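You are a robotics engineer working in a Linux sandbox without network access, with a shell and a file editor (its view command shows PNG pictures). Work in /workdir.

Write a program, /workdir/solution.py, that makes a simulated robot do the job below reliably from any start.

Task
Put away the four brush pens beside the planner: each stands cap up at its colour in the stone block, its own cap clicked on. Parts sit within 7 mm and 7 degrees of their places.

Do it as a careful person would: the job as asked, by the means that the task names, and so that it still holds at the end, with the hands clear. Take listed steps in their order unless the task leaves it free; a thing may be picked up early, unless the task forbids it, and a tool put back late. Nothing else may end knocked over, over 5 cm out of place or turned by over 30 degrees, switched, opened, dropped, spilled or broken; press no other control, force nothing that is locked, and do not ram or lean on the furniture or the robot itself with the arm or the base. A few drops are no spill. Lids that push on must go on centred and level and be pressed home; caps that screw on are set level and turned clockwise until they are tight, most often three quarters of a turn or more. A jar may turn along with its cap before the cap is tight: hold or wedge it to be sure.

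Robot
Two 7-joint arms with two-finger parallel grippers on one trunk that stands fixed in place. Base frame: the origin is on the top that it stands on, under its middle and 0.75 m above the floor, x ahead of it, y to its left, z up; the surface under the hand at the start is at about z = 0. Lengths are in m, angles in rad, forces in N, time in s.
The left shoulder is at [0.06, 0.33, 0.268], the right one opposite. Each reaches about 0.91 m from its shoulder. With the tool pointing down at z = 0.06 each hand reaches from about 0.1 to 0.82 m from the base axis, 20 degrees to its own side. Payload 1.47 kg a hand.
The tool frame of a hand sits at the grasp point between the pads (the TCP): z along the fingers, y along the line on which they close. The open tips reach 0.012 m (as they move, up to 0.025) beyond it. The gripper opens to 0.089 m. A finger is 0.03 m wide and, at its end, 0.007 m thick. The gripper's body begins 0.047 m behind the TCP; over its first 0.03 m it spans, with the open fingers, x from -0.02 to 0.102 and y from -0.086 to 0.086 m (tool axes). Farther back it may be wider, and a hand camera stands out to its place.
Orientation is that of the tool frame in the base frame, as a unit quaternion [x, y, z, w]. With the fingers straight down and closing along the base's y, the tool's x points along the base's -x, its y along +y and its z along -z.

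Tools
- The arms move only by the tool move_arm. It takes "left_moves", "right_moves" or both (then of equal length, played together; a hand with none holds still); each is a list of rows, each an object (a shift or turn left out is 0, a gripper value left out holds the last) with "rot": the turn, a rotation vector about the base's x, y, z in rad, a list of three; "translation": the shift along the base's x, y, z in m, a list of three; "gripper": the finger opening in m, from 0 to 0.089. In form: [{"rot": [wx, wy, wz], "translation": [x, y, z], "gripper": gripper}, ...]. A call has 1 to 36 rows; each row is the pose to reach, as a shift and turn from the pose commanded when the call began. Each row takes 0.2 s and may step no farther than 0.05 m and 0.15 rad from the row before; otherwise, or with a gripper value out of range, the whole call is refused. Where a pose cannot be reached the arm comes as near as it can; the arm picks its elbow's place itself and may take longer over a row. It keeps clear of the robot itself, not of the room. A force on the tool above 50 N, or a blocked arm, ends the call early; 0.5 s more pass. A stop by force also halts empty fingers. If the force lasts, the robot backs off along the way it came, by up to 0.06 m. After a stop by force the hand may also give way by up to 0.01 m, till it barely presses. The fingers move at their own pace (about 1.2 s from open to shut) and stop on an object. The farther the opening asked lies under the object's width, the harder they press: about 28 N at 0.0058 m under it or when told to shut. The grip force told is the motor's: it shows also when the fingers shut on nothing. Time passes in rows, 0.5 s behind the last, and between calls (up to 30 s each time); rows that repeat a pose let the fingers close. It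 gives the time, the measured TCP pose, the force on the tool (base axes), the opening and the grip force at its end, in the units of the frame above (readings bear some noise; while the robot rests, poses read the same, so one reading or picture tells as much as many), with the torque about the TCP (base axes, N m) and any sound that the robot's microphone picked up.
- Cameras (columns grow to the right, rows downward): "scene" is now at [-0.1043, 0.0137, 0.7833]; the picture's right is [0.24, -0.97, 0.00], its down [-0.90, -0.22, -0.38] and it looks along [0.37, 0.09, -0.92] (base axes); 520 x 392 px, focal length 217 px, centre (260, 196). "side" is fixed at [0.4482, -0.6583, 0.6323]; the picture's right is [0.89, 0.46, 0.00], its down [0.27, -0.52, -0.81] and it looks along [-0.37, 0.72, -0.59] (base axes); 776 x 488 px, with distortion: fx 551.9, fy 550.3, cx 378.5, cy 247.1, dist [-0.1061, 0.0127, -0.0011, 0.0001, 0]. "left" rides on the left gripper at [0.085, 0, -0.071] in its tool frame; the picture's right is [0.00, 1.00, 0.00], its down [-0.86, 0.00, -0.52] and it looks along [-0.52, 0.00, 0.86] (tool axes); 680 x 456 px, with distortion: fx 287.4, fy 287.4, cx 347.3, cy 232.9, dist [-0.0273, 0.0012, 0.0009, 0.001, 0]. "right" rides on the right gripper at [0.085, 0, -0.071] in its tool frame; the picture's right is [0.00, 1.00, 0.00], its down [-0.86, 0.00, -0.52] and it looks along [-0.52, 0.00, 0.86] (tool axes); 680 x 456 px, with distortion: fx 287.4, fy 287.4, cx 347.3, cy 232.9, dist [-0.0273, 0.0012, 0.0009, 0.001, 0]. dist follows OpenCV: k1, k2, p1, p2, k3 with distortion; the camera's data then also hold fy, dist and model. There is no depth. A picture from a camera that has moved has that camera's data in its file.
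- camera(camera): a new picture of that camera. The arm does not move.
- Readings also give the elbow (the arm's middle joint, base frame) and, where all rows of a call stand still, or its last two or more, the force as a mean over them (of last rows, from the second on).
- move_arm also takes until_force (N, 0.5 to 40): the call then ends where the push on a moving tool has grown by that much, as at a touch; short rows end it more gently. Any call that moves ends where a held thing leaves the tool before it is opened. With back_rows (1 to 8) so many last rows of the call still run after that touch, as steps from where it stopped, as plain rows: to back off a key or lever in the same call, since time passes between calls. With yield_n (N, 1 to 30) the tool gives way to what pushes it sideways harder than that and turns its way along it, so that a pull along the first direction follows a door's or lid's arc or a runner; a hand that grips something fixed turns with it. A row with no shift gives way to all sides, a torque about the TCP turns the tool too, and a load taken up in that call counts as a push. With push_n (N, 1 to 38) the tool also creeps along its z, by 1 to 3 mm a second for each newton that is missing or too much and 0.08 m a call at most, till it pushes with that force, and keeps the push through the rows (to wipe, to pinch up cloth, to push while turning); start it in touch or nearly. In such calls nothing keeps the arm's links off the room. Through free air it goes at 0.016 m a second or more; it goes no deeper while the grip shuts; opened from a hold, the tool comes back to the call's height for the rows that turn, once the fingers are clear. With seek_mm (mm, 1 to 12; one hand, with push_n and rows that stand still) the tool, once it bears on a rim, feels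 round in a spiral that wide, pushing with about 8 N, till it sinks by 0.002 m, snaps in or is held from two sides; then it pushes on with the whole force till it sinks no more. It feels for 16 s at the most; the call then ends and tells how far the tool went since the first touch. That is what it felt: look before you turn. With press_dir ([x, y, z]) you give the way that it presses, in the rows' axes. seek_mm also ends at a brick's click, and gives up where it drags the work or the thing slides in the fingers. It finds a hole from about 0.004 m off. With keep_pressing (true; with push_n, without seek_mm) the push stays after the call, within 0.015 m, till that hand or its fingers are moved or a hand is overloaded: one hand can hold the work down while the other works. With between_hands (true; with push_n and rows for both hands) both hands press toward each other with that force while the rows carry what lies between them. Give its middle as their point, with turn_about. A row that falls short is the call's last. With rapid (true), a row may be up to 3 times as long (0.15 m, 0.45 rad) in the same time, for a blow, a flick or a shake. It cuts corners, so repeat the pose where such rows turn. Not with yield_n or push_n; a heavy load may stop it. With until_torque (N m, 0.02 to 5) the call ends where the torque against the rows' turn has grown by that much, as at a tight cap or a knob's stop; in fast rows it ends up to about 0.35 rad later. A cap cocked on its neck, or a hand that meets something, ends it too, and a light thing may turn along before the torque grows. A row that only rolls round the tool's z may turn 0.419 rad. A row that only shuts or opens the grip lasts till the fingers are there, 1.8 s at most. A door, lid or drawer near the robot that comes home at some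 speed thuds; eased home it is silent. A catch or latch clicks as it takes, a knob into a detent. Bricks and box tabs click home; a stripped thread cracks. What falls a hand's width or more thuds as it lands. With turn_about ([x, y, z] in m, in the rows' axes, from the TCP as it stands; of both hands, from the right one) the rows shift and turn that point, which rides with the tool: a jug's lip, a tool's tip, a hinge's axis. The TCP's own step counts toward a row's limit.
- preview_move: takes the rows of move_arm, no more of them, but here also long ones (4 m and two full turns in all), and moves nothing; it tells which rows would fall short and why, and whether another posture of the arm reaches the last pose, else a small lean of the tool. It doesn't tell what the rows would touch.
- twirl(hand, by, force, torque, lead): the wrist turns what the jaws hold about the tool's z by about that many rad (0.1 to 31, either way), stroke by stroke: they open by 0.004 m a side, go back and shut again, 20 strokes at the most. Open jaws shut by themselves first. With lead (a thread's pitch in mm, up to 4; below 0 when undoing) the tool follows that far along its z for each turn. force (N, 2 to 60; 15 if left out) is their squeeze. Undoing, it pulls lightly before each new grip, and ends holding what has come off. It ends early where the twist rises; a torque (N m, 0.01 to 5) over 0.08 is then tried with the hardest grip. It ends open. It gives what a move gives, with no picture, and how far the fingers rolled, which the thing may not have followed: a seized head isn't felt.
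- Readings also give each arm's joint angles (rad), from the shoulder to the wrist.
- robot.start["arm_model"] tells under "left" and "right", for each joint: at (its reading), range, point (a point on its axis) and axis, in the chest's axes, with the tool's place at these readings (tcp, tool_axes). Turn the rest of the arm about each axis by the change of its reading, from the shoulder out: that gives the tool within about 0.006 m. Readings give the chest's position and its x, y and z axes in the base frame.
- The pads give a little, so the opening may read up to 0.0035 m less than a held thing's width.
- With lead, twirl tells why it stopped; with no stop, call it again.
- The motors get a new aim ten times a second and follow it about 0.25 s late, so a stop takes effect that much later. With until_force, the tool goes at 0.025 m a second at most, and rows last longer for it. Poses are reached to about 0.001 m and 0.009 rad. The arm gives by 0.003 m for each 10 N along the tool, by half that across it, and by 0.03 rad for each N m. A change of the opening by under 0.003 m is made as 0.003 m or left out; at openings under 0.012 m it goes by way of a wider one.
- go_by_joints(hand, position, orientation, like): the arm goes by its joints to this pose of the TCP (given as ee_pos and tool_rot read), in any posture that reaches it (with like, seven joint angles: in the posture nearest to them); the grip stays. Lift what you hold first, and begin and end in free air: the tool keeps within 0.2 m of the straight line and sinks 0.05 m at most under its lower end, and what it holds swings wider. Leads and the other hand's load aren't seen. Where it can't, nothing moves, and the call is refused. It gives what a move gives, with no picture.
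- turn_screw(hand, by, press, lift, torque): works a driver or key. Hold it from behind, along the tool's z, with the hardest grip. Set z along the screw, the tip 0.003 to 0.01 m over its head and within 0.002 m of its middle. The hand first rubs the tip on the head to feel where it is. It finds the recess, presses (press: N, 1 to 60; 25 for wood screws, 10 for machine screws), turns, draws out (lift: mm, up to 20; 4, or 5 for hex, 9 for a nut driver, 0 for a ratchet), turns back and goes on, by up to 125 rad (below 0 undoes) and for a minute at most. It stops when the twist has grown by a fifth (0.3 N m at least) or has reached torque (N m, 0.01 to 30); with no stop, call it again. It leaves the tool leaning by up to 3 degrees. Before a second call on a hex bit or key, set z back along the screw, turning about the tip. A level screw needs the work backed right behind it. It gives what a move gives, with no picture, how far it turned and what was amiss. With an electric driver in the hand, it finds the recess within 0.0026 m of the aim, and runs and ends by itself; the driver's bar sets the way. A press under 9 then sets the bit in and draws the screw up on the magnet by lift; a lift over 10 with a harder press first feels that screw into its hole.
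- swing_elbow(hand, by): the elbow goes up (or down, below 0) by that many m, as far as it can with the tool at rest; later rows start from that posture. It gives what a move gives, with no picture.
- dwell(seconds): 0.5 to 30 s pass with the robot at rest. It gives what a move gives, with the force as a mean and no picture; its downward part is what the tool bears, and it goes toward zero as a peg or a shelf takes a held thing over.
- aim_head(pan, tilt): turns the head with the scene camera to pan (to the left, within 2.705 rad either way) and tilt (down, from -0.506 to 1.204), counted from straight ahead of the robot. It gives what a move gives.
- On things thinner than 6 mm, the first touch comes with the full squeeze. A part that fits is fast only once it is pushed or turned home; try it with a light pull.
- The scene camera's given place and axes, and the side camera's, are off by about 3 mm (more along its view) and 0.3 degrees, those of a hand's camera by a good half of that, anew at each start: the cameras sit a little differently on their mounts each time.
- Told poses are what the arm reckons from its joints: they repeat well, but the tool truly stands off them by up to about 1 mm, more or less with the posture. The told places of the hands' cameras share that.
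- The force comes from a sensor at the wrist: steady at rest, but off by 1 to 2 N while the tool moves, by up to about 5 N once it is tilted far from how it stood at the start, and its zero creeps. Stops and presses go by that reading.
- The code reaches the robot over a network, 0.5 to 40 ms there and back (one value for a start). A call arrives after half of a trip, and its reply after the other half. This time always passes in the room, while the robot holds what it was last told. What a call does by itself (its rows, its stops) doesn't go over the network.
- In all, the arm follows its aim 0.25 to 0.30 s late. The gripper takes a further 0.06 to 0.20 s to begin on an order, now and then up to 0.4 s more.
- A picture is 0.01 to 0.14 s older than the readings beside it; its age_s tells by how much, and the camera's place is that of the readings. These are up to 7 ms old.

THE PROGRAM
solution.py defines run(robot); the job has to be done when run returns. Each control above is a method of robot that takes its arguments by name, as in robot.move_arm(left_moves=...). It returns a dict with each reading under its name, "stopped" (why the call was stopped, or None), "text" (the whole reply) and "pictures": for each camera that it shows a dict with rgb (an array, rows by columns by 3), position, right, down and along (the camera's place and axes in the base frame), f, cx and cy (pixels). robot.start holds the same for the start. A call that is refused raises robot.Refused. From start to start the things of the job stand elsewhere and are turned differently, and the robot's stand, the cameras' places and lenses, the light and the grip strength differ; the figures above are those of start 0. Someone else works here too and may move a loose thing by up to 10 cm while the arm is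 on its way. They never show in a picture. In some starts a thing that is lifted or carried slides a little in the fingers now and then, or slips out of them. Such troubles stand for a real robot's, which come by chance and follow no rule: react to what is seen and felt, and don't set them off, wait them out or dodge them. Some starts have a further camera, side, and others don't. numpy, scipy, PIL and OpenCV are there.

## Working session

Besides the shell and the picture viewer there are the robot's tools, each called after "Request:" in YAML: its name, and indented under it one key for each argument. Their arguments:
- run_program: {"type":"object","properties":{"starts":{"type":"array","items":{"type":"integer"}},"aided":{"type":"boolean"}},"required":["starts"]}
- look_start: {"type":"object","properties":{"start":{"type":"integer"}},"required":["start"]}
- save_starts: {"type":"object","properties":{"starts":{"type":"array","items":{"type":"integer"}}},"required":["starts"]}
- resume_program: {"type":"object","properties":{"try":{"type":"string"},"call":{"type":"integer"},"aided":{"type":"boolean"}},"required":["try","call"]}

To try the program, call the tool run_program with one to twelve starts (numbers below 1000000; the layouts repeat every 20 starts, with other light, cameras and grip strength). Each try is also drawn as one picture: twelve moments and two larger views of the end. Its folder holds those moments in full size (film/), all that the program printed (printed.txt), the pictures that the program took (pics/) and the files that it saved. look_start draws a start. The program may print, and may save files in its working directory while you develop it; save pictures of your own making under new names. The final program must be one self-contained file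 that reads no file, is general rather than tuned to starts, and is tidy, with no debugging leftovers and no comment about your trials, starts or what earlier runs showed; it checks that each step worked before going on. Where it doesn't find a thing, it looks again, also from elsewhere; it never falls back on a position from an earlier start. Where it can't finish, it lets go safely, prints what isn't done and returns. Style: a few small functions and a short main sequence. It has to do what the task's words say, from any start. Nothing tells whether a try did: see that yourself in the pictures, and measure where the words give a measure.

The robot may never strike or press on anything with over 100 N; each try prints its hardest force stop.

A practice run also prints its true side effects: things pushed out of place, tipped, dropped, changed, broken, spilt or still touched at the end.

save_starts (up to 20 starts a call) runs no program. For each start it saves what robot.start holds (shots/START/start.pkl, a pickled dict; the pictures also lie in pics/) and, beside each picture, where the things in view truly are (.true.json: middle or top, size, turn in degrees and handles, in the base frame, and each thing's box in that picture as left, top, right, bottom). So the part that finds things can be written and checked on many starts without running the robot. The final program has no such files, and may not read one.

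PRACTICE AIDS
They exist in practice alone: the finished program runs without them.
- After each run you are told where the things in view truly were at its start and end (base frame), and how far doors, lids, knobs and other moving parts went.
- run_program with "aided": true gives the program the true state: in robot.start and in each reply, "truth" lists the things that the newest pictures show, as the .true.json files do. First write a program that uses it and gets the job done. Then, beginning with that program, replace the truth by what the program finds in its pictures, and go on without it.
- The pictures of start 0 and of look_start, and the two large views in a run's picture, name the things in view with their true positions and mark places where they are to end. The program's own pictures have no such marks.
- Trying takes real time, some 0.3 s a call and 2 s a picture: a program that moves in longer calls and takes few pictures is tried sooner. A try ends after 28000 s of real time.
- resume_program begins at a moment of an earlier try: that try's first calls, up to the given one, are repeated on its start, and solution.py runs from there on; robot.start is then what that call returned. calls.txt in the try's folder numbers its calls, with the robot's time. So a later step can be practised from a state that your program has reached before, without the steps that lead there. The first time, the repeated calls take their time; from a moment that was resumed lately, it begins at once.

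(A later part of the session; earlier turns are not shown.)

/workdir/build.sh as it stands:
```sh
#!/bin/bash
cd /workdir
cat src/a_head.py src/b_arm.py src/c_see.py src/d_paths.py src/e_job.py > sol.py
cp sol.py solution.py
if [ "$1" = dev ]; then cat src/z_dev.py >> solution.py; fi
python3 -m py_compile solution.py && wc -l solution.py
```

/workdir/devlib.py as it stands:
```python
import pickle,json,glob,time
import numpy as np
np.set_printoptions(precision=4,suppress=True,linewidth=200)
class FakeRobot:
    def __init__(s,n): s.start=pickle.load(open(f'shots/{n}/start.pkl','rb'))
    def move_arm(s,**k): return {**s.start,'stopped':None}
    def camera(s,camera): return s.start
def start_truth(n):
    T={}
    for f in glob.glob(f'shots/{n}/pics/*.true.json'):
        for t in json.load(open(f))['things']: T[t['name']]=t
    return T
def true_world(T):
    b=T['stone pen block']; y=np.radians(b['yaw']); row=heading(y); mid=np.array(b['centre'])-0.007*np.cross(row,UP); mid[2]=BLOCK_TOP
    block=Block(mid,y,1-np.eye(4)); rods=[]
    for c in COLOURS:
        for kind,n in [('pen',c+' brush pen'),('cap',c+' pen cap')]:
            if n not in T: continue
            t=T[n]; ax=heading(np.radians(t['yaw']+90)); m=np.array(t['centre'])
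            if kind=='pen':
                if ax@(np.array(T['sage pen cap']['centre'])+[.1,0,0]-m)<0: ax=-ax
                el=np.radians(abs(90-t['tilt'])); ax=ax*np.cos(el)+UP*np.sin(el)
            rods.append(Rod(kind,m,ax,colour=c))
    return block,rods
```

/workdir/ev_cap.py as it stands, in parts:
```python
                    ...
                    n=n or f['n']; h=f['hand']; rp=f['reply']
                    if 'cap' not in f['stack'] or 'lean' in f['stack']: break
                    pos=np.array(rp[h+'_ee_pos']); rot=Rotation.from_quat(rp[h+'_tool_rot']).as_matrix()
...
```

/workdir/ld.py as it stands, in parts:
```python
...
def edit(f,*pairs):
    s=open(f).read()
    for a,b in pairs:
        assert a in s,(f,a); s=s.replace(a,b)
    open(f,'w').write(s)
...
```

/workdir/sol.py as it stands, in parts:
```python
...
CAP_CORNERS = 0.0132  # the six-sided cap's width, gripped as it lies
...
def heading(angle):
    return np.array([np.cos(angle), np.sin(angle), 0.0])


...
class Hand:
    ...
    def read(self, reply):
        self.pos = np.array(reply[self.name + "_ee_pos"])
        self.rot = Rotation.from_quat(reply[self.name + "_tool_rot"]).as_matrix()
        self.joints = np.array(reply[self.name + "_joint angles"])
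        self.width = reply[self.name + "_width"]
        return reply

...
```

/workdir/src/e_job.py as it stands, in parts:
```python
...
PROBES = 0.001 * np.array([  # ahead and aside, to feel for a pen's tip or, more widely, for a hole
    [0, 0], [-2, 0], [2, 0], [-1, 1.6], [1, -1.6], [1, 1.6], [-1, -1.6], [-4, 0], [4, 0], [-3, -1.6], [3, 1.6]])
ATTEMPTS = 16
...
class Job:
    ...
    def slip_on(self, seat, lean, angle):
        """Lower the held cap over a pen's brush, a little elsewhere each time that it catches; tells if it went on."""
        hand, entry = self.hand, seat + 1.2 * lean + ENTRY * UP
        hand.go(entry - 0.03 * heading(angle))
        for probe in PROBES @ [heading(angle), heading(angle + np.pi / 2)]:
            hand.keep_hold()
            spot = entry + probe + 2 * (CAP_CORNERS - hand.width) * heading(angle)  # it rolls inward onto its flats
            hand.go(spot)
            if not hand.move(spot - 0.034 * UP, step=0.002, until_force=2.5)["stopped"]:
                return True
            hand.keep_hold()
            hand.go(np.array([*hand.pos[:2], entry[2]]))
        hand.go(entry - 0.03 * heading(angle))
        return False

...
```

```bash
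cd /workdir; sed -i "s/if 'cap' not in f\['stack'\] or 'lean' in f\['stack'\]: break/if 'cap' not in f['stack'] or 'lean' in f['stack'] or f['call']=='camera': break/" ev_cap.py; python3 ev_cap.py all 016
```

```text
start20 101 l used [ 1.1  0.1] new [ 1.1  0.5] went on at [ 0.2  0.4] w 13.3 []  [  3.9   0.5  19.6]
start20 164 r used [-1.7 -1.8] new [-1.8 -0.9] went on at [-3.7 -2.1] w 13.3 [203, 203]  [  3.8   0.3  21.7]
start20 365 r used [-0.3  0.1] new [-0.2  0.5] went on at [-0.9 -0.0] w 13.3 []  [  4.5   1.0  19.8]
start21 101 l used [ 1.2 -1.5] new [ 1.1 -1.4] went on at [ 0.8 -1.6] w 13.1 []  [  2.8   0.3  20.4]
start21 165 r used [ 1.6 -2.4] new [ 1.7 -2.3] went on at [ 1.9 -2.9] w 13.1 []  [  4.4   0.1  19.5]
start21 220 r used [ 0.9  0.6] new [ 0.9  0.7] went on at [ 1.0  0.5] w 13.1 []  [  4.8   0.8  19.3]
start21 284 l used [ 0.4 -1.7] new [ 0.4 -1.5] went on at [ 0.1 -2.0] w 13.1 []  [  5.0   0.4  20.7]
start22 101 l used [-0.1  0.1] new [-0.0  0.4] went on at [-0.4 -0.1] w 13.3 []  [  5.2   0.3  20.2]
start22 153 r used [-1.3 -0.7] new [-0.9 -0.5] went on at [ 0.5 -0.1] w 13.3 [209, 209]  [ 6.1 -0.5 19.6]
start22 212 r used [-0.2  0.6] new [ 0.2  1.6] went on at [-0.9  0.5] w 13.3 []  [ 5.3 -0.1 19.3]
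start22 263 l used [-1.6 -1.3] new [-1.8 -0.9] went on at [-3.1 -1.5] w 13.3 []  [  4.7   1.1  20.7]
start23 109 l used [ 0.6  0.2] new [ 0.7  0.4] went on at [-0.4  0.5] w 13.2 []  [ 4.9 -0.3 20.6]
start23 161 r used [-0.4 -2.2] new [-0.1 -2.2] went on at [-0.6 -2.5] w 13.2 []  [ 5.3 -0.2 19.0]
start23 211 r used [-8.9 -1.9] new [-1.9  0.1] went on at [-11.3  -2.4] w 13.2 [] NO SNAP [  6.9   0.6  18.7]
start23 255 r used [-4.0 -1.3] new [ 0.9  0.1] went on at [-8.8 -1.0] w 13.2 [209, 209, 221, 209, 220, 221, 209] NO SNAP [  6.2   0.4  19.3]
start23 345 r used [ 0.7 -0.4] new [ 0.9 -0.3] went on at [ 1.7 -0.6] w 12.7 []  [  5.8   0.3  18.7]
start23 373 r used [-1.8  0.2] new [ 0.2  1.0] went on at [ 1.7  0.8] w 13.2 [221, 209, 208, 221, 209, 208, 221, 209]  [  5.7   0.6  18.9]
start24 108 r used [-1.8 -1.4] new [-1.7 -1.2] went on at [-5.8 -1.4] w 13.3 []  [ 2.8 -0.2 21.9]
start24 161 r used [-2.2  1.6] new [-1.8  1.9] went on at [-1.5  1.5] w 13.3 [208, 208]  [  5.0   0.6  19.8]
start24 218 l used [-0.4 -0.1] new [ 0.0 -0.0] went on at [-1.4  0.0] w 13.3 []  [  5.5   0.3  21.6]
start24 273 l used [-1.3 -0.5] new [-1.1 -0.4] went on at [-0.3 -0.1] w 13.3 [208, 208]  [  5.0   0.0  19.9]
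start25 249 r used [-3.6  2.0] new [-2.9  2.6] went on at [-2.6  2.7] w 13.2 [209, 221]  [ 6.1 -0.7 19.5]
start25 447 l used [-3.2  0.1] new [-3.1  0.2] went on at [ 1.1  0.1] w 11.6 [208, 207]  [ 3.8 -0.2 16.7]
start35 103 l used [-2.3 -0.1] new [-2.0  0.1] went on at [-1.1  0.2] w 13.3 [208, 221]  [  5.4   0.3  19.7]
start35 161 r used [-2.6 -0.8] new [-2.3 -0.8] went on at [-0.9 -0.4] w 13.3 [208, 220]  [ 4.5 -0.5 19.6]
start35 220 r used [-0.3  0.0] new [-1.3  0.2] went on at [ 2.7 -0.4] w 11.6 []  [  4.3   0.2  18.5]
start35 271 l used [-0.3 -0.9] new [-0.0 -0.8] went on at [ 3.3 -1.2] w 12.1 [208, 208]  [  4.9   0.3  17.7]
start37 101 l used [-3.1 -0.6] new [-3.9 -0.6] went on at [-3.6 -1.7] w 13.3 []  [ 5.7 -0.0 20.1]
start37 153 r used [-0.9  1.6] new [-0.9  1.7] went on at [-2.1  1.7] w 13.3 []  [ 4.5 -0.2 19.4]
start37 205 l used [-2.7  1.0] new [-2.6  1.2] went on at [-4.1  1.2] w 13.3 []  [  5.9   0.1  21.3]
start37 257 r used [-2.1  0.1] new [-2.3  0.2] went on at [-0.5  0.3] w 13.3 [208, 220]  [  5.0   0.3  19.9]
31 first try 0.6129032258064516
```

```bash
cd /workdir; python3 - <<'E'
exec(open('ld.py').read())
edit('src/e_job.py',('''            spot = entry + probe + 2 * (CAP_CORNERS - hand.width) * heading(angle)  # it rolls inward onto its flats
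''','''            inward = 0.0009 + 2 * (CAP_CORNERS - hand.width)  # the cap settles toward the palm, most on its flats
            spot = entry + probe + inward * heading(angle)
'''),('[0, 0], [-2, 0], [2, 0], [-1, 1.6], [1, -1.6], [1, 1.6], [-1, -1.6], [-4, 0], [4, 0], [-3, -1.6], [3, 1.6]','[0, 0], [2, 0], [-2, 0], [-1, 1.6], [1, -1.6], [1, 1.6], [-1, -1.6], [4, 0], [-4, 0], [-3, -1.6], [3, 1.6]'))
E
./build.sh dev; python3 -m pyflakes sol.py
```

```text
1058 solution.py
python3.13: No module named pyflakes
```

Request:
run_program:
  starts: [20,25,23,26,27,28,29,30,36,40,41,42]
  aided: true

```text
start 20: the program ran to its end; ended at 456 s after 283 calls; force stops 0; side effects: none; picture: runs/017_start20/film.png
truly, at the start (base frame, m): stone pen block middle [0.143, -0.087, 0.028], turned 110.0 degrees; ochre brush pen middle [0.237, 0.324, 0.005], turned -93.0 degrees; sand brush pen middle [0.274, 0.36, 0.005], turned -114.0 degrees; sage brush pen middle [0.414, -0.009, 0.017], turned 6.0 degrees; rose brush pen middle [0.291, -0.13, 0.005], turned 149.0 degrees; ochre pen cap middle [0.156, 0.195, 0.006], turned -90.0 degrees; sand pen cap middle [0.201, -0.235, 0.006], turned -90.0 degrees; sage pen cap middle [0.336, 0.155, 0.017], turned 143.0 degrees; rose pen cap middle [0.165, 0.27, 0.006], turned -95.0 degrees; sepia fineliner cap middle [0.619, -0.137, 0.122], turned 0.0 degrees; blush highlighter cap middle [0.619, -0.163, 0.122], turned 0.0 degrees; black fineliner cap middle [0.619, -0.111, 0.122], turned 0.0 degrees; left calendar page middle [0.401, 0.214, 0.012], its own corners [[0.288, 0.259, 0.014], [0.315, 0.124, 0.009], [0.516, 0.168, 0.009], [0.485, 0.302, 0.014]], 100% lying open; binder clip lever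 middle [0.384, 0.282, 0.015], turned to 32.4 degrees (shut 0.0, open 67.0); planner cover middle [0.401, 0.217, 0.007], turned to 177.9 degrees (shut 0.0, open 180.0); bookmark ribbon middle [0.281, 0.124, 0.002], its own corners [[0.314, 0.125, 0.006], [0.313, 0.134, 0.006], [0.248, 0.123, 0.0], [0.25, 0.114, 0.0]], 100% lying open
truly, at the end (base frame, m): stone pen block middle [0.143, -0.087, 0.028], turned 110.0 degrees; ochre brush pen middle [0.16, -0.154, 0.102], turned 42.0 degrees; sand brush pen middle [0.144, -0.111, 0.102], turned 111.0 degrees; sage brush pen middle [0.128, -0.068, 0.102], turned 139.0 degrees; rose brush pen middle [0.113, -0.024, 0.102], turned -81.0 degrees; ochre pen cap middle [0.16, -0.154, 0.177], turned -110.0 degrees; sand pen cap middle [0.144, -0.111, 0.177], turned -71.0 degrees; sage pen cap middle [0.128, -0.068, 0.177], turned -69.0 degrees; rose pen cap middle [0.113, -0.024, 0.177], turned -71.0 degrees; ink pad lid middle [0.349, 0.65, 0.014], turned to -0.0 degrees (shut 0.0, open 175.0); swatch card middle [0.21, 0.65, 0.0], its own corners [[0.166, 0.697, 0.0], [0.181, 0.593, 0.0], [0.254, 0.603, 0.0], [0.239, 0.707, 0.0]], 100% lying open; 'to do' stamp middle [0.438, 0.702, 0.017], turned -78.0 degrees; print key middle [0.266, -0.532, 0.039], slid to -0.0 (shut 0.0, open 0.002); punch plunger middle [0.442, 0.85, 0.043], slid to -0.0 (shut 0.0, open 0.007); 'goals' stamp middle [0.462, 0.654, 0.017], turned -111.0 degrees; 'done' stamp middle [0.429, 0.592, 0.017], turned -57.0 degrees
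truly, parts that move: binder clip lever turns from 0 (shut) to 67 (open) degrees: 32.4 at the start, 32.2 to 32.5 on the way, 32.2 at the end; planner cover turns from 0 (shut) to 180 (open) degrees: 177.9 at the start, 177.9 to 177.9 on the way, 177.9 at the end; print key slides from 0 (shut) to 2 (open) mm: -0 at the start, -0 to -0 on the way, -0 at the end; cassette flap turns from 0 (shut) to 110 (open) degrees: -0 at the start, -0 to -0 on the way, -0 at the end; label printer's power key slides from 0 (shut) to 2 (open) mm: -0 at the start, -0 to -0 on the way, -0 at the end; binder clip lever turns from 0 (shut) to 68 (open) degrees: 31.4 at the start, 31.4 to 31.4 on the way, 31.4 at the end; ink pad lid turns from 0 (shut) to 175 (open) degrees: -0 at the start, -0 to -0 on the way, -0 at the end; punch plunger slides from 0 (shut) to 7 (open) mm: -0 at the start, -0 to -0 on the way, -0 at the end

start 25: the program ran to its end; ended at 457 s after 270 calls; force stops 0; side effects: none; picture: runs/017_start25/film.png
truly, at the start (base frame, m): stone pen block middle [0.206, -0.094, 0.028], turned -80.0 degrees; ochre brush pen middle [0.287, 0.274, 0.005], turned -93.0 degrees; sand brush pen middle [0.324, 0.31, 0.005], turned -114.0 degrees; sage brush pen middle [0.424, -0.068, 0.017], turned 14.0 degrees; rose brush pen middle [0.357, -0.177, 0.005], turned 151.0 degrees; ochre pen cap middle [0.206, 0.145, 0.006], turned -90.0 degrees; sand pen cap middle [0.251, -0.285, 0.006], turned -90.0 degrees; sage pen cap middle [0.324, 0.083, 0.017], turned 152.0 degrees; rose pen cap middle [0.216, 0.218, 0.006], turned -93.0 degrees; left calendar page middle [0.38, 0.151, 0.012], its own corners [[0.261, 0.18, 0.014], [0.307, 0.05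, 0.009], [0.5, 0.122, 0.009], [0.45, 0.25, 0.014]], 100% lying open; binder clip lever middle [0.353, 0.216, 0.015], turned to 32.3 degrees (shut 0.0, open 67.0); planner cover middle [0.379, 0.153, 0.007], turned to 177.9 degrees (shut 0.0, open 180.0); wire binder clip middle [0.35, 0.227, 0.002], turned 108.0 degrees; olive highlighter cap middle [0.429, 0.305, 0.006], turned 67.0 degrees; right calendar page middle [0.428, 0.02, 0.013], its own corners [[0.307, 0.05, 0.009], [0.357, -0.079, 0.014], [0.546, -0.008, 0.014], [0.5, 0.121, 0.009]], 100% lying open; planner middle [0.431, 0.017, 0.007], turned -70.0 degrees
truly, at the end (base frame, m): stone pen block middle [0.206, -0.094, 0.028], turned -80.0 degrees; ochre brush pen middle [0.2, -0.025, 0.102], turned 130.0 degrees; sand brush pen middle [0.209, -0.071, 0.102], turned 122.0 degrees; sage brush pen middle [0.217, -0.116, 0.102], turned 131.0 degrees; rose brush pen middle [0.225, -0.161, 0.102], turned -58.0 degrees; ochre pen cap middle [0.2, -0.026, 0.177], turned -39.0 degrees; sand pen cap middle [0.209, -0.071, 0.177], turned -84.0 degrees; sage pen cap middle [0.217, -0.116, 0.177], turned -52.0 degrees; rose pen cap middle [0.225, -0.161, 0.177], turned -102.0 degrees; print key middle [0.316, -0.582, 0.039], slid to -0.0 (shut 0.0, open 0.002); shopping card middle [0.34, 0.78, 0.0], its own corners [[0.308, 0.835, 0.0], [0.299, 0.731, 0.0], [0.372, 0.724, 0.0], [0.382, 0.829, 0.0]], 100% lying open; swatch card middle [0.26, 0.6, 0.0], its own corners [[0.216, 0.647, 0.0], [0.231, 0.543, 0.0], [0.304, 0.553, 0.0], [0.289, 0.657, 0.0]], 100% lying open; label printer's power key middle [0.316, -0.534, 0.039], slid to -0.0 (shut 0.0, open 0.002); ink pad lid middle [0.399, 0.6, 0.014], turned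 to -0.0 degrees (shut 0.0, open 175.0); label printer middle [0.36, -0.56, 0.018], turned -90.0 degrees; cassette flap middle [0.39, -0.56, 0.035], turned to -0.0 degrees (shut 0.0, open 110.0)
truly, parts that move: binder clip lever turns from 0 (shut) to 67 (open) degrees: 32.3 at the start, 32.2 to 34.3 on the way, 32.4 at the end; planner cover turns from 0 (shut) to 180 (open) degrees: 177.9 at the start, 177.9 to 177.9 on the way, 177.9 at the end; print key slides from 0 (shut) to 2 (open) mm: -0 at the start, -0 to -0 on the way, -0 at the end; label printer's power key slides from 0 (shut) to 2 (open) mm: -0 at the start, -0 to -0 on the way, -0 at the end; cassette flap turns from 0 (shut) to 110 (open) degrees: -0 at the start, -0 to -0 on the way, -0 at the end; binder clip lever turns from 0 (shut) to 68 (open) degrees: 31.4 at the start, 31.4 to 31.4 on the way, 31.4 at the end; ink pad lid turns from 0 (shut) to 175 (open) degrees: -0 at the start, -0 to -0 on the way, -0 at the end; punch plunger slides from 0 (shut) to 7 (open) mm: -0 at the start, -0 to -0 on the way, -0 at the end

start 23: the program ran to its end; ended at 470 s after 269 calls; force stops 0; side effects: none; picture: runs/017_start23/film.png
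truly, at the start (base frame, m): stone pen block middle [0.195, -0.137, 0.028], turned 116.0 degrees; ochre brush pen middle [0.287, 0.225, 0.005], turned -93.0 degrees; sand brush pen middle [0.266, 0.301, 0.005], turned -108.0 degrees; sage brush pen middle [0.448, -0.121, 0.017], turned 9.0 degrees; rose brush pen middle [0.349, -0.228, 0.005], turned 149.0 degrees; ochre pen cap middle [0.206, 0.095, 0.006], turned -90.0 degrees; sand pen cap middle [0.257, -0.299, 0.006], turned -84.0 degrees; sage pen cap middle [0.362, 0.039, 0.017], turned 146.0 degrees; rose pen cap middle [0.222, 0.172, 0.006], turned -95.0 degrees; print key middle [0.316, -0.632, 0.039], slid to -0.0 (shut 0.0, open 0.002); label printer's power key middle [0.316, -0.584, 0.039], slid to -0.0 (shut 0.0, open 0.002); cassette flap middle [0.39, -0.61, 0.035], turned to -0.0 degrees (shut 0.0, open 110.0); label printer middle [0.36, -0.61, 0.018], turned -90.0 degrees; misspelt label middle [0.245, -0.59, 0.0], turned -66.0 degrees; left calendar page middle [0.424, 0.101, 0.012], its own corners [[0.309, 0.141, 0.014], [0.343, 0.007, 0.009], [0.542, 0.061, 0.009], [0.504, 0.193, 0.014]], 100% lying open; planner cover middle [0.424, 0.104, 0.007], turned to 177.9 degrees (shut 0.0, open 180.0)
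truly, at the end (base frame, m): stone pen block middle [0.195, -0.137, 0.028], turned 116.0 degrees; ochre brush pen middle [0.218, -0.203, 0.102], turned 49.0 degrees; sand brush pen middle [0.198, -0.161, 0.102], turned 110.0 degrees; sage brush pen middle [0.179, -0.12, 0.102], turned 148.0 degrees; rose brush pen middle [0.159, -0.078, 0.102], turned -58.0 degrees; ochre pen cap middle [0.218, -0.203, 0.177], turned -109.0 degrees; sand pen cap middle [0.198, -0.161, 0.177], turned -32.0 degrees; sage pen cap middle [0.179, -0.12, 0.177], turned -18.0 degrees; rose pen cap middle [0.159, -0.078, 0.177], turned -20.0 degrees; print key middle [0.316, -0.632, 0.039], slid to -0.0 (shut 0.0, open 0.002); shopping card middle [0.34, 0.73, 0.0], its own corners [[0.308, 0.786, 0.0], [0.299, 0.681, 0.0], [0.372, 0.674, 0.0], [0.381, 0.779, 0.0]], 100% lying open; label printer's power key middle [0.316, -0.584, 0.039], slid to -0.0 (shut 0.0, open 0.002); label printer middle [0.36, -0.61, 0.018], turned -90.0 degrees; cassette flap middle [0.39, -0.61, 0.035], turned to -0.0 degrees (shut 0.0, open 110.0); misspelt label middle [0.245, -0.59, 0.0], turned -66.0 degrees; punch plunger middle [0.492, 0.75, 0.043], slid to -0.0 (shut 0.0, open 0.007)
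truly, parts that move: print key slides from 0 (shut) to 2 (open) mm: -0 at the start, -0 to -0 on the way, -0 at the end; label printer's power key slides from 0 (shut) to 2 (open) mm: -0 at the start, -0 to -0 on the way, -0 at the end; cassette flap turns from 0 (shut) to 110 (open) degrees: -0 at the start, -0 to -0 on the way, -0 at the end; planner cover turns from 0 (shut) to 180 (open) degrees: 177.9 at the start, 177.9 to 177.9 on the way, 177.9 at the end; binder clip lever turns from 0 (shut) to 68 (open) degrees: 31.4 at the start, 31.4 to 31.4 on the way, 31.4 at the end; punch plunger slides from 0 (shut) to 7 (open) mm: -0 at the start, -0 to -0 on the way, -0 at the end; ink pad lid turns from 0 (shut) to 175 (open) degrees: -0 at the start, -0 to -0 on the way, -0 at the end; binder clip lever turns from 0 (shut) to 67 (open) degrees: 32.5 at the start, 32.5 to 33.8 on the way, 33.8 at the end

start 26: the program ran to its end; ended at 621 s after 346 calls; force stops 0; side effects: none; picture: runs/017_start26/film.png
truly, at the start (base frame, m): stone pen block middle [0.226, -0.133, 0.028], turned -97.0 degrees; ochre brush pen middle [0.287, 0.274, 0.005], turned -93.0 degrees; sand brush pen middle [0.324, 0.31, 0.005], turned -114.0 degrees; sage brush pen middle [0.436, -0.061, 0.017], turned 11.0 degrees; rose brush pen middle [0.339, -0.193, 0.005], turned 150.0 degrees; ochre pen cap middle [0.206, 0.145, 0.006], turned -90.0 degrees; sand pen cap middle [0.251, -0.285, 0.006], turned -90.0 degrees; sage pen cap middle [0.345, 0.095, 0.017], turned 148.0 degrees; rose pen cap middle [0.202, 0.204, 0.006], turned -94.0 degrees; left calendar page middle [0.404, 0.16, 0.012], its own corners [[0.288, 0.195, 0.014], [0.327, 0.063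, 0.009], [0.523, 0.123, 0.009], [0.481, 0.255, 0.014]], 100% lying open; planner cover middle [0.404, 0.162, 0.007], turned to 177.9 degrees (shut 0.0, open 180.0); binder clip lever middle [0.382, 0.226, 0.015], turned to 32.4 degrees (shut 0.0, open 67.0); right calendar page middle [0.445, 0.026, 0.013], its own corners [[0.327, 0.063, 0.009], [0.369, -0.068, 0.014], [0.562, -0.009, 0.014], [0.523, 0.123, 0.009]], 100% lying open; planner middle [0.448, 0.023, 0.007], turned -73.0 degrees; wire binder clip middle [0.379, 0.237, 0.002], turned 105.0 degrees; olive highlighter cap middle [0.429, 0.305, 0.006], turned 67.0 degrees
truly, at the end (base frame, m): stone pen block middle [0.226, -0.133, 0.028], turned -97.0 degrees; ochre brush pen middle [0.242, -0.065, 0.102], turned 131.0 degrees; sand brush pen middle [0.236, -0.111, 0.102], turned 61.0 degrees; sage brush pen middle [0.436, -0.061, 0.017], turned 11.0 degrees; rose brush pen middle [0.225, -0.201, 0.102], turned -110.0 degrees; ochre pen cap middle [0.242, -0.065, 0.177], turned -49.0 degrees; sand pen cap middle [0.236, -0.111, 0.177], turned -70.0 degrees; sage pen cap middle [0.345, 0.095, 0.017], turned 148.0 degrees; rose pen cap middle [0.225, -0.201, 0.177], turned -90.0 degrees; print key middle [0.316, -0.582, 0.039], slid to -0.0 (shut 0.0, open 0.002); shopping card middle [0.34, 0.78, 0.0], its own corners [[0.308, 0.835, 0.0], [0.299, 0.731, 0.0], [0.372, 0.724, 0.0], [0.382, 0.829, 0.0]], 100% lying open; swatch card middle [0.26, 0.6, 0.0], its own corners [[0.216, 0.647, 0.0], [0.231, 0.543, 0.0], [0.304, 0.553, 0.0], [0.289, 0.657, 0.0]], 100% lying open; label printer's power key middle [0.316, -0.534, 0.039], slid to -0.0 (shut 0.0, open 0.002); label printer middle [0.36, -0.56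, 0.018], turned -90.0 degrees; ink pad lid middle [0.399, 0.6, 0.014], turned to -0.0 degrees (shut 0.0, open 175.0); cassette flap middle [0.39, -0.56, 0.035], turned to -0.0 degrees (shut 0.0, open 110.0)
truly, parts that move: planner cover turns from 0 (shut) to 180 (open) degrees: 177.9 at the start, 177.9 to 177.9 on the way, 177.9 at the end; binder clip lever turns from 0 (shut) to 67 (open) degrees: 32.4 at the start, 32.4 to 32.4 on the way, 32.4 at the end; print key slides from 0 (shut) to 2 (open) mm: -0 at the start, -0 to -0 on the way, -0 at the end; label printer's power key slides from 0 (shut) to 2 (open) mm: -0 at the start, -0 to -0 on the way, -0 at the end; cassette flap turns from 0 (shut) to 110 (open) degrees: -0 at the start, -0 to -0 on the way, -0 at the end; binder clip lever turns from 0 (shut) to 68 (open) degrees: 31.4 at the start, 31.4 to 31.4 on the way, 31.4 at the end; ink pad lid turns from 0 (shut) to 175 (open) degrees: -0 at the start, -0 to -0 on the way, -0 at the end; punch plunger slides from 0 (shut) to 7 (open) mm: -0 at the start, -0 to -0 on the way, -0 at the end
179 Trying again: the pen is not where it was.
201 Trying again: the pen is not where it was.
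269 Trying again: the pen is not where it was.
287 Trying again: the pen is not where it was.
305 Trying again: the pen is not where it was.
323 Trying again: the pen is not where it was.
341 Trying again: the pen is not where it was.
345 Not done: pen of sage.
345 Not done: cap of sage.

start 27: the program ran to its end; ended at 456 s after 273 calls; force stops 0; side effects: none; picture: runs/017_start27/film.png
truly, at the start (base frame, m): stone pen block middle [0.188, -0.151, 0.028], turned -106.0 degrees; ochre brush pen middle [0.287, 0.225, 0.005], turned -93.0 degrees; sand brush pen middle [0.305, 0.265, 0.005], turned -111.0 degrees; sage brush pen middle [0.446, -0.119, 0.017], turned 5.0 degrees; rose brush pen middle [0.348, -0.229, 0.005], turned 153.0 degrees; ochre pen cap middle [0.206, 0.095, 0.006], turned -90.0 degrees; sand pen cap middle [0.26, -0.333, 0.006], turned -87.0 degrees; sage pen cap middle [0.372, 0.046, 0.017], turned 142.0 degrees; rose pen cap middle [0.192, 0.16, 0.006], turned -91.0 degrees; print key middle [0.316, -0.632, 0.039], slid to -0.0 (shut 0.0, open 0.002); label printer's power key middle [0.316, -0.584, 0.039], slid to -0.0 (shut 0.0, open 0.002); label printer middle [0.36, -0.61, 0.018], turned -90.0 degrees; cassette flap middle [0.39, -0.61, 0.035], turned to -0.0 degrees (shut 0.0, open 110.0); misspelt label middle [0.245, -0.59, 0.0], turned -66.0 degrees; bookmark ribbon middle [0.317, 0.017, 0.002], its own corners [[0.349, 0.017, 0.006], [0.348, 0.025, 0.006], [0.283, 0.016, 0.0], [0.284, 0.008, 0.0]], 100% lying open; eraser middle [0.23, -0.42, 0.006], turned -70.0 degrees
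truly, at the end (base frame, m): stone pen block middle [0.188, -0.151, 0.028], turned -106.0 degrees; ochre brush pen middle [0.213, -0.087, 0.102], turned 141.0 degrees; sand brush pen middle [0.201, -0.13, 0.102], turned 81.0 degrees; sage brush pen middle [0.188, -0.175, 0.102], turned 99.0 degrees; rose brush pen middle [0.175, -0.22, 0.102], turned -91.0 degrees; ochre pen cap middle [0.213, -0.087, 0.177], turned -60.0 degrees; sand pen cap middle [0.201, -0.13, 0.177], turned -90.0 degrees; sage pen cap middle [0.188, -0.175, 0.177], turned -89.0 degrees; rose pen cap middle [0.175, -0.22, 0.177], turned -109.0 degrees; print key middle [0.316, -0.632, 0.039], slid to -0.0 (shut 0.0, open 0.002); shopping card middle [0.34, 0.73, 0.0], its own corners [[0.308, 0.786, 0.0], [0.299, 0.681, 0.0], [0.372, 0.674, 0.0], [0.381, 0.779, 0.0]], 100% lying open; label printer's power key middle [0.316, -0.584, 0.039], slid to -0.0 (shut 0.0, open 0.002); label printer middle [0.36, -0.61, 0.018], turned -90.0 degrees; cassette flap middle [0.39, -0.61, 0.035], turned to -0.0 degrees (shut 0.0, open 110.0); misspelt label middle [0.245, -0.59, 0.0], turned -66.0 degrees; punch plunger middle [0.492, 0.75, 0.043], slid to -0.0 (shut 0.0, open 0.007)
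truly, parts that move: print key slides from 0 (shut) to 2 (open) mm: -0 at the start, -0 to -0 on the way, -0 at the end; label printer's power key slides from 0 (shut) to 2 (open) mm: -0 at the start, -0 to -0 on the way, -0 at the end; cassette flap turns from 0 (shut) to 110 (open) degrees: -0 at the start, -0 to -0 on the way, -0 at the end; binder clip lever turns from 0 (shut) to 68 (open) degrees: 31.4 at the start, 31.4 to 31.4 on the way, 31.4 at the end; planner cover turns from 0 (shut) to 180 (open) degrees: 177.9 at the start, 177.9 to 178 on the way, 177.9 at the end; binder clip lever turns from 0 (shut) to 67 (open) degrees: 32.4 at the start, 32.3 to 32.4 on the way, 32.4 at the end; punch plunger slides from 0 (shut) to 7 (open) mm: -0 at the start, -0 to -0 on the way, -0 at the end; ink pad lid turns from 0 (shut) to 175 (open) degrees: -0 at the start, -0 to -0 on the way, -0 at the end

start 28: the program ran to its end; ended at 478 s after 288 calls; force stops 0; side effects: none; picture: runs/017_start28/film.png
truly, at the start (base frame, m): stone pen block middle [0.203, -0.109, 0.028], turned -71.0 degrees; ochre brush pen middle [0.287, 0.274, 0.005], turned -93.0 degrees; sand brush pen middle [0.324, 0.31, 0.005], turned -114.0 degrees; sage brush pen middle [0.473, -0.065, 0.017], turned 21.0 degrees; rose brush pen middle [0.366, -0.187, 0.005], turned 157.0 degrees; ochre pen cap middle [0.206, 0.145, 0.006], turned -90.0 degrees; sand pen cap middle [0.251, -0.285, 0.006], turned -90.0 degrees; sage pen cap middle [0.356, 0.074, 0.017], turned 158.0 degrees; rose pen cap middle [0.186, 0.192, 0.006], turned -87.0 degrees; left calendar page middle [0.404, 0.147, 0.012], its own corners [[0.283, 0.163, 0.014], [0.344, 0.039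, 0.009], [0.527, 0.131, 0.009], [0.464, 0.253, 0.014]], 100% lying open; binder clip lever middle [0.371, 0.209, 0.015], turned to 32.3 degrees (shut 0.0, open 67.0); planner cover middle [0.403, 0.15, 0.007], turned to 177.9 degrees (shut 0.0, open 180.0); wire binder clip middle [0.366, 0.219, 0.002], turned 114.0 degrees; sepia fineliner cap middle [0.669, -0.187, 0.122], turned 0.0 degrees; blush highlighter cap middle [0.669, -0.213, 0.122], turned 0.0 degrees; black fineliner cap middle [0.669, -0.161, 0.122], turned 0.0 degrees
truly, at the end (base frame, m): stone pen block middle [0.203, -0.109, 0.028], turned -71.0 degrees; ochre brush pen middle [0.187, -0.041, 0.102], turned 161.0 degrees; sand brush pen middle [0.202, -0.085, 0.102], turned 131.0 degrees; sage brush pen middle [0.217, -0.129, 0.102], turned 141.0 degrees; rose brush pen middle [0.231, -0.172, 0.102], turned -60.0 degrees; ochre pen cap middle [0.187, -0.041, 0.177], turned -30.0 degrees; sand pen cap middle [0.202, -0.085, 0.177], turned -90.0 degrees; sage pen cap middle [0.217, -0.129, 0.177], turned -69.0 degrees; rose pen cap middle [0.231, -0.172, 0.177], turned -60.0 degrees; shopping card middle [0.34, 0.78, 0.0], its own corners [[0.308, 0.835, 0.0], [0.299, 0.731, 0.0], [0.372, 0.724, 0.0], [0.382, 0.829, 0.0]], 100% lying open; print key middle [0.316, -0.582, 0.039], slid to -0.0 (shut 0.0, open 0.002); swatch card middle [0.26, 0.6, 0.0], its own corners [[0.216, 0.647, 0.0], [0.231, 0.543, 0.0], [0.304, 0.553, 0.0], [0.289, 0.657, 0.0]], 100% lying open; label printer's power key middle [0.316, -0.534, 0.039], slid to -0.0 (shut 0.0, open 0.002); ink pad lid middle [0.399, 0.6, 0.014], turned to -0.0 degrees (shut 0.0, open 175.0); label printer middle [0.36, -0.56, 0.018],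 turned -90.0 degrees; cassette flap middle [0.39, -0.56, 0.035], turned to -0.0 degrees (shut 0.0, open 110.0)
truly, parts that move: binder clip lever turns from 0 (shut) to 67 (open) degrees: 32.3 at the start, 32.3 to 34.1 on the way, 32.3 at the end; planner cover turns from 0 (shut) to 180 (open) degrees: 177.9 at the start, 177.9 to 177.9 on the way, 177.9 at the end; print key slides from 0 (shut) to 2 (open) mm: -0 at the start, -0 to -0 on the way, -0 at the end; label printer's power key slides from 0 (shut) to 2 (open) mm: -0 at the start, -0 to -0 on the way, -0 at the end; cassette flap turns from 0 (shut) to 110 (open) degrees: -0 at the start, -0 to -0 on the way, -0 at the end; binder clip lever turns from 0 (shut) to 68 (open) degrees: 31.4 at the start, 31.4 to 31.4 on the way, 31.4 at the end; ink pad lid turns from 0 (shut) to 175 (open) degrees: -0 at the start, -0 to -0 on the way, -0 at the end; punch plunger slides from 0 (shut) to 7 (open) mm: -0 at the start, -0 to -0 on the way, -0 at the end

start 29: the program ran to its end; ended at 567 s after 366 calls; force stops 0; side effects: pen ochre is still touched; picture: runs/017_start29/film.png
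truly, at the start (base frame, m): stone pen block middle [0.189, -0.027, 0.028], turned -96.0 degrees; ochre brush pen middle [0.284, 0.373, 0.005], turned -94.0 degrees; sand brush pen middle [0.324, 0.41, 0.005], turned -114.0 degrees; sage brush pen middle [0.445, 0.026, 0.017], turned 18.0 degrees; rose brush pen middle [0.35, -0.1, 0.005], turned 152.0 degrees; ochre pen cap middle [0.2, 0.245, 0.006], turned -91.0 degrees; sand pen cap middle [0.251, -0.185, 0.006], turned -90.0 degrees; sage pen cap middle [0.334, 0.17, 0.017], turned 156.0 degrees; rose pen cap middle [0.2, 0.292, 0.006], turned -92.0 degrees; binder clip lever middle [0.354, 0.304, 0.015], turned to 32.5 degrees (shut 0.0, open 67.0); olive highlighter cap middle [0.429, 0.405, 0.006], turned 67.0 degrees; left calendar page middle [0.385, 0.242, 0.012], its own corners [[0.265, 0.261, 0.014], [0.32, 0.135, 0.009], [0.507, 0.221, 0.009], [0.448, 0.345, 0.014]], 100% lying open; wire binder clip middle [0.349, 0.315, 0.002], turned 112.0 degrees; planner cover middle [0.384, 0.244, 0.007], turned to 177.9 degrees (shut 0.0, open 180.0); olive highlighter middle [0.378, 0.428, 0.006], turned 67.0 degrees; binder clip lever middle [0.49, 0.056, 0.015], turned to 31.4 degrees (shut 0.0, open 68.0)
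truly, at the end (base frame, m): stone pen block middle [0.189, -0.027, 0.028], turned -96.0 degrees; ochre brush pen middle [0.249, 0.179, 0.289], turned -155.0 degrees; sand brush pen middle [0.198, -0.006, 0.102], turned 69.0 degrees; sage brush pen middle [0.193, -0.051, 0.102], turned 109.0 degrees; rose brush pen middle [0.189, -0.097, 0.102], turned -99.0 degrees; ochre pen cap middle [0.2, 0.245, 0.006], turned -91.0 degrees; sand pen cap middle [0.199, -0.008, 0.177], turned -77.0 degrees; sage pen cap middle [0.193, -0.05, 0.177], turned -51.0 degrees; rose pen cap middle [0.189, -0.097, 0.177], turned -99.0 degrees; bookmark ribbon middle [0.287, 0.128, 0.001], its own corners [[0.319, 0.136, 0.006], [0.316, 0.144, 0.006], [0.255, 0.119, 0.0], [0.258, 0.112, 0.0]], 100% lying open; print key middle [0.316, -0.482, 0.039], slid to -0.0 (shut 0.0, open 0.002); left calendar page middle [0.385, 0.242, 0.012], its own corners [[0.265, 0.261, 0.014], [0.32, 0.135, 0.009], [0.507, 0.221, 0.009], [0.448, 0.345, 0.014]], 100% lying open; planner cover middle [0.384, 0.244, 0.007], turned to 177.9 degrees (shut 0.0, open 180.0); binder clip lever middle [0.354, 0.304, 0.015], turned to 32.3 degrees (shut 0.0, open 67.0); wire binder clip middle [0.35, 0.314, 0.002], turned 112.0 degrees; label printer middle [0.36, -0.46, 0.018], turned -90.0 degrees
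truly, parts that move: binder clip lever turns from 0 (shut) to 67 (open) degrees: 32.5 at the start, 32.4 to 32.5 on the way, 32.4 at the end; planner cover turns from 0 (shut) to 180 (open) degrees: 177.9 at the start, 177.9 to 178 on the way, 177.9 at the end; binder clip lever turns from 0 (shut) to 68 (open) degrees: 31.4 at the start, 31.4 to 31.4 on the way, 31.4 at the end; binder clip lever turns from 0 (shut) to 67 (open) degrees: 32.5 at the start, 32.3 to 33.8 on the way, 32.3 at the end; print key slides from 0 (shut) to 2 (open) mm: -0 at the start, -0 to -0 on the way, -0 at the end; cassette flap turns from 0 (shut) to 110 (open) degrees: -0 at the start, -0 to -0 on the way, -0 at the end; label printer's power key slides from 0 (shut) to 2 (open) mm: -0 at the start, -0 to -0 on the way, -0 at the end; binder clip lever turns from 0 (shut) to 68 (open) degrees: 31.4 at the start, 31.4 to 31.4 on the way, 31.4 at the end
231 Trying again: the left arm cannot swing there: it found no way there; nothing moved.
263 Trying again: the left arm cannot swing there: it found no way there; nothing moved.
295 Trying again: the left arm cannot swing there: it found no way there; nothing moved.
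327 Trying again: the left arm cannot swing there: it found no way there; nothing moved.
330 Trying again: the left arm cannot swing there: it found no way there; nothing moved.
330 Trying again: the left arm cannot swing there: it found no way there; nothing moved.
330 Trying again: the left arm cannot swing there: it found no way there; nothing moved.
330 Trying again: the left arm cannot swing there: it found no way there; nothing moved.
330 Trying again: the left arm cannot swing there: it found no way there; nothing moved.
330 Trying again: the left arm cannot swing there: it found no way there; nothing moved.
330 Not done: pen of ochre.
330 Not done: cap of ochre.

start 30: the program ran to its end; ended at 449 s after 266 calls; force stops 0; side effects: none; picture: runs/017_start30/film.png
truly, at the start (base frame, m): stone pen block middle [0.184, -0.021, 0.028], turned -73.0 degrees; ochre brush pen middle [0.287, 0.324, 0.005], turned -93.0 degrees; sand brush pen middle [0.324, 0.36, 0.005], turned -114.0 degrees; sage brush pen middle [0.431, -0.016, 0.017], turned 16.0 degrees; rose brush pen middle [0.368, -0.132, 0.005], turned 156.0 degrees; ochre pen cap middle [0.206, 0.195, 0.006], turned -90.0 degrees; sand pen cap middle [0.251, -0.235, 0.006], turned -90.0 degrees; sage pen cap middle [0.327, 0.132, 0.017], turned 153.0 degrees; rose pen cap middle [0.191, 0.248, 0.006], turned -88.0 degrees; left calendar page middle [0.381, 0.201, 0.012], its own corners [[0.262, 0.227, 0.014], [0.311, 0.098, 0.009], [0.502, 0.175, 0.009], [0.449, 0.302, 0.014]], 100% lying open; binder clip lever middle [0.353, 0.265, 0.015], turned to 32.3 degrees (shut 0.0, open 67.0); planner cover middle [0.38, 0.203, 0.007], turned to 177.9 degrees (shut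 0.0, open 180.0); wire binder clip middle [0.349, 0.276, 0.002], turned 109.0 degrees; olive highlighter cap middle [0.429, 0.355, 0.006], turned 67.0 degrees; binder clip lever middle [0.478, 0.011, 0.015], turned to 31.4 degrees (shut 0.0, open 68.0); right calendar page middle [0.433, 0.072, 0.013], its own corners [[0.311, 0.098, 0.009], [0.365, -0.029, 0.014], [0.552, 0.046, 0.014], [0.502, 0.175, 0.009]], 100% lying open
truly, at the end (base frame, m): stone pen block middle [0.184, -0.021, 0.028], turned -73.0 degrees; ochre brush pen middle [0.172, 0.047, 0.102], turned 120.0 degrees; sand brush pen middle [0.184, 0.003, 0.102], turned 80.0 degrees; sage brush pen middle [0.198, -0.041, 0.102], turned 91.0 degrees; rose brush pen middle [0.211, -0.086, 0.102], turned -101.0 degrees; ochre pen cap middle [0.172, 0.047, 0.177], turned -61.0 degrees; sand pen cap middle [0.184, 0.003, 0.177], turned -90.0 degrees; sage pen cap middle [0.198, -0.041, 0.177], turned -119.0 degrees; rose pen cap middle [0.211, -0.085, 0.177], turned -120.0 degrees; swatch card middle [0.26, 0.65, 0.0], its own corners [[0.216, 0.697, 0.0], [0.231, 0.593, 0.0], [0.304, 0.603, 0.0], [0.289, 0.707, 0.0]], 100% lying open; shopping card middle [0.34, 0.83, 0.0], its own corners [[0.308, 0.885, 0.0], [0.299, 0.781, 0.0], [0.372, 0.774, 0.0], [0.382, 0.879, 0.0]], 100% lying open; ink pad lid middle [0.399, 0.65, 0.014], turned to -0.0 degrees (shut 0.0, open 175.0); sepia ink pad middle [0.4, 0.65, 0.006], turned -90.0 degrees; print key middle [0.316, -0.532, 0.039], slid to -0.0 (shut 0.0, open 0.002); 'to do' stamp middle [0.488, 0.702, 0.017], turned -78.0 degrees; punch plunger middle [0.492, 0.85, 0.043], slid to -0.0 (shut 0.0, open 0.007)
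truly, parts that move: binder clip lever turns from 0 (shut) to 67 (open) degrees: 32.3 at the start, 32.3 to 32.3 on the way, 32.3 at the end; planner cover turns from 0 (shut) to 180 (open) degrees: 177.9 at the start, 177.9 to 177.9 on the way, 177.9 at the end; binder clip lever turns from 0 (shut) to 68 (open) degrees: 31.4 at the start, 31.4 to 31.4 on the way, 31.4 at the end; print key slides from 0 (shut) to 2 (open) mm: -0 at the start, -0 to -0 on the way, -0 at the end; label printer's power key slides from 0 (shut) to 2 (open) mm: -0 at the start, -0 to -0 on the way, -0 at the end; cassette flap turns from 0 (shut) to 110 (open) degrees: -0 at the start, -0 to -0 on the way, -0 at the end; binder clip lever turns from 0 (shut) to 67 (open) degrees: 32.3 at the start, 32.3 to 33.8 on the way, 32.4 at the end; binder clip lever turns from 0 (shut) to 68 (open) degrees: 31.4 at the start, 31.4 to 31.4 on the way, 31.4 at the end

start 36: the program ran to its end; ended at 473 s after 274 calls; force stops 0; side effects: none; picture: runs/017_start36/film.png
truly, at the start (base frame, m): stone pen block middle [0.193, -0.187, 0.028], turned 174.0 degrees; ochre brush pen middle [0.287, 0.275, 0.005], turned -93.0 degrees; sand brush pen middle [0.324, 0.31, 0.005], turned -114.0 degrees; sage brush pen middle [0.452, -0.079, 0.017], turned 14.0 degrees; rose brush pen middle [0.367, -0.167, 0.005], turned 154.0 degrees; ochre pen cap middle [0.206, 0.145, 0.006], turned -90.0 degrees; sand pen cap middle [0.251, -0.285, 0.006], turned -90.0 degrees; sage pen cap middle [0.351, 0.072, 0.017], turned 151.0 degrees; rose pen cap middle [0.206, 0.22, 0.006], turned -90.0 degrees; print key middle [0.316, -0.582, 0.039], slid to -0.0 (shut 0.0, open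 0.002); label printer's power key middle [0.316, -0.534, 0.039], slid to -0.0 (shut 0.0, open 0.002); cassette flap middle [0.39, -0.56, 0.035], turned to -0.0 degrees (shut 0.0, open 110.0); label printer middle [0.36, -0.56, 0.018], turned -90.0 degrees; left calendar page middle [0.407, 0.14, 0.012], its own corners [[0.289, 0.169, 0.014], [0.335, 0.039, 0.009], [0.528, 0.11, 0.009], [0.478, 0.239, 0.014]], 100% lying open; misspelt label middle [0.245, -0.54, 0.0], turned -66.0 degrees; planner cover middle [0.406, 0.142, 0.007], turned to 177.9 degrees (shut 0.0, open 180.0)
truly, at the end (base frame, m): stone pen block middle [0.193, -0.187, 0.028], turned 174.0 degrees; ochre brush pen middle [0.261, -0.201, 0.102], turned 70.0 degrees; sand brush pen middle [0.215, -0.197, 0.102], turned 160.0 degrees; sage brush pen middle [0.169, -0.192, 0.102], turned -151.0 degrees; rose brush pen middle [0.124, -0.187, 0.102], turned -21.0 degrees; ochre pen cap middle [0.261, -0.201, 0.177], turned -50.0 degrees; sand pen cap middle [0.215, -0.197, 0.177], turned -11.0 degrees; sage pen cap middle [0.169, -0.192, 0.177], turned -10.0 degrees; rose pen cap middle [0.124, -0.187, 0.177], turned -10.0 degrees; shopping card middle [0.34, 0.78, 0.0], its own corners [[0.308, 0.836, 0.0], [0.299, 0.731, 0.0], [0.372, 0.724, 0.0], [0.381, 0.829, 0.0]], 100% lying open; print key middle [0.316, -0.582, 0.039], slid to -0.0 (shut 0.0, open 0.002); swatch card middle [0.26, 0.6, 0.0], its own corners [[0.216, 0.647, 0.0], [0.231, 0.543, 0.0], [0.304, 0.553, 0.0], [0.289, 0.657, 0.0]], 100% lying open; label printer's power key middle [0.316, -0.534, 0.039], slid to -0.0 (shut 0.0, open 0.002); label printer middle [0.36, -0.56, 0.018], turned -90.0 degrees; ink pad lid middle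 [0.399, 0.6, 0.014], turned to -0.0 degrees (shut 0.0, open 175.0); cassette flap middle [0.39, -0.56, 0.035], turned to -0.0 degrees (shut 0.0, open 110.0)
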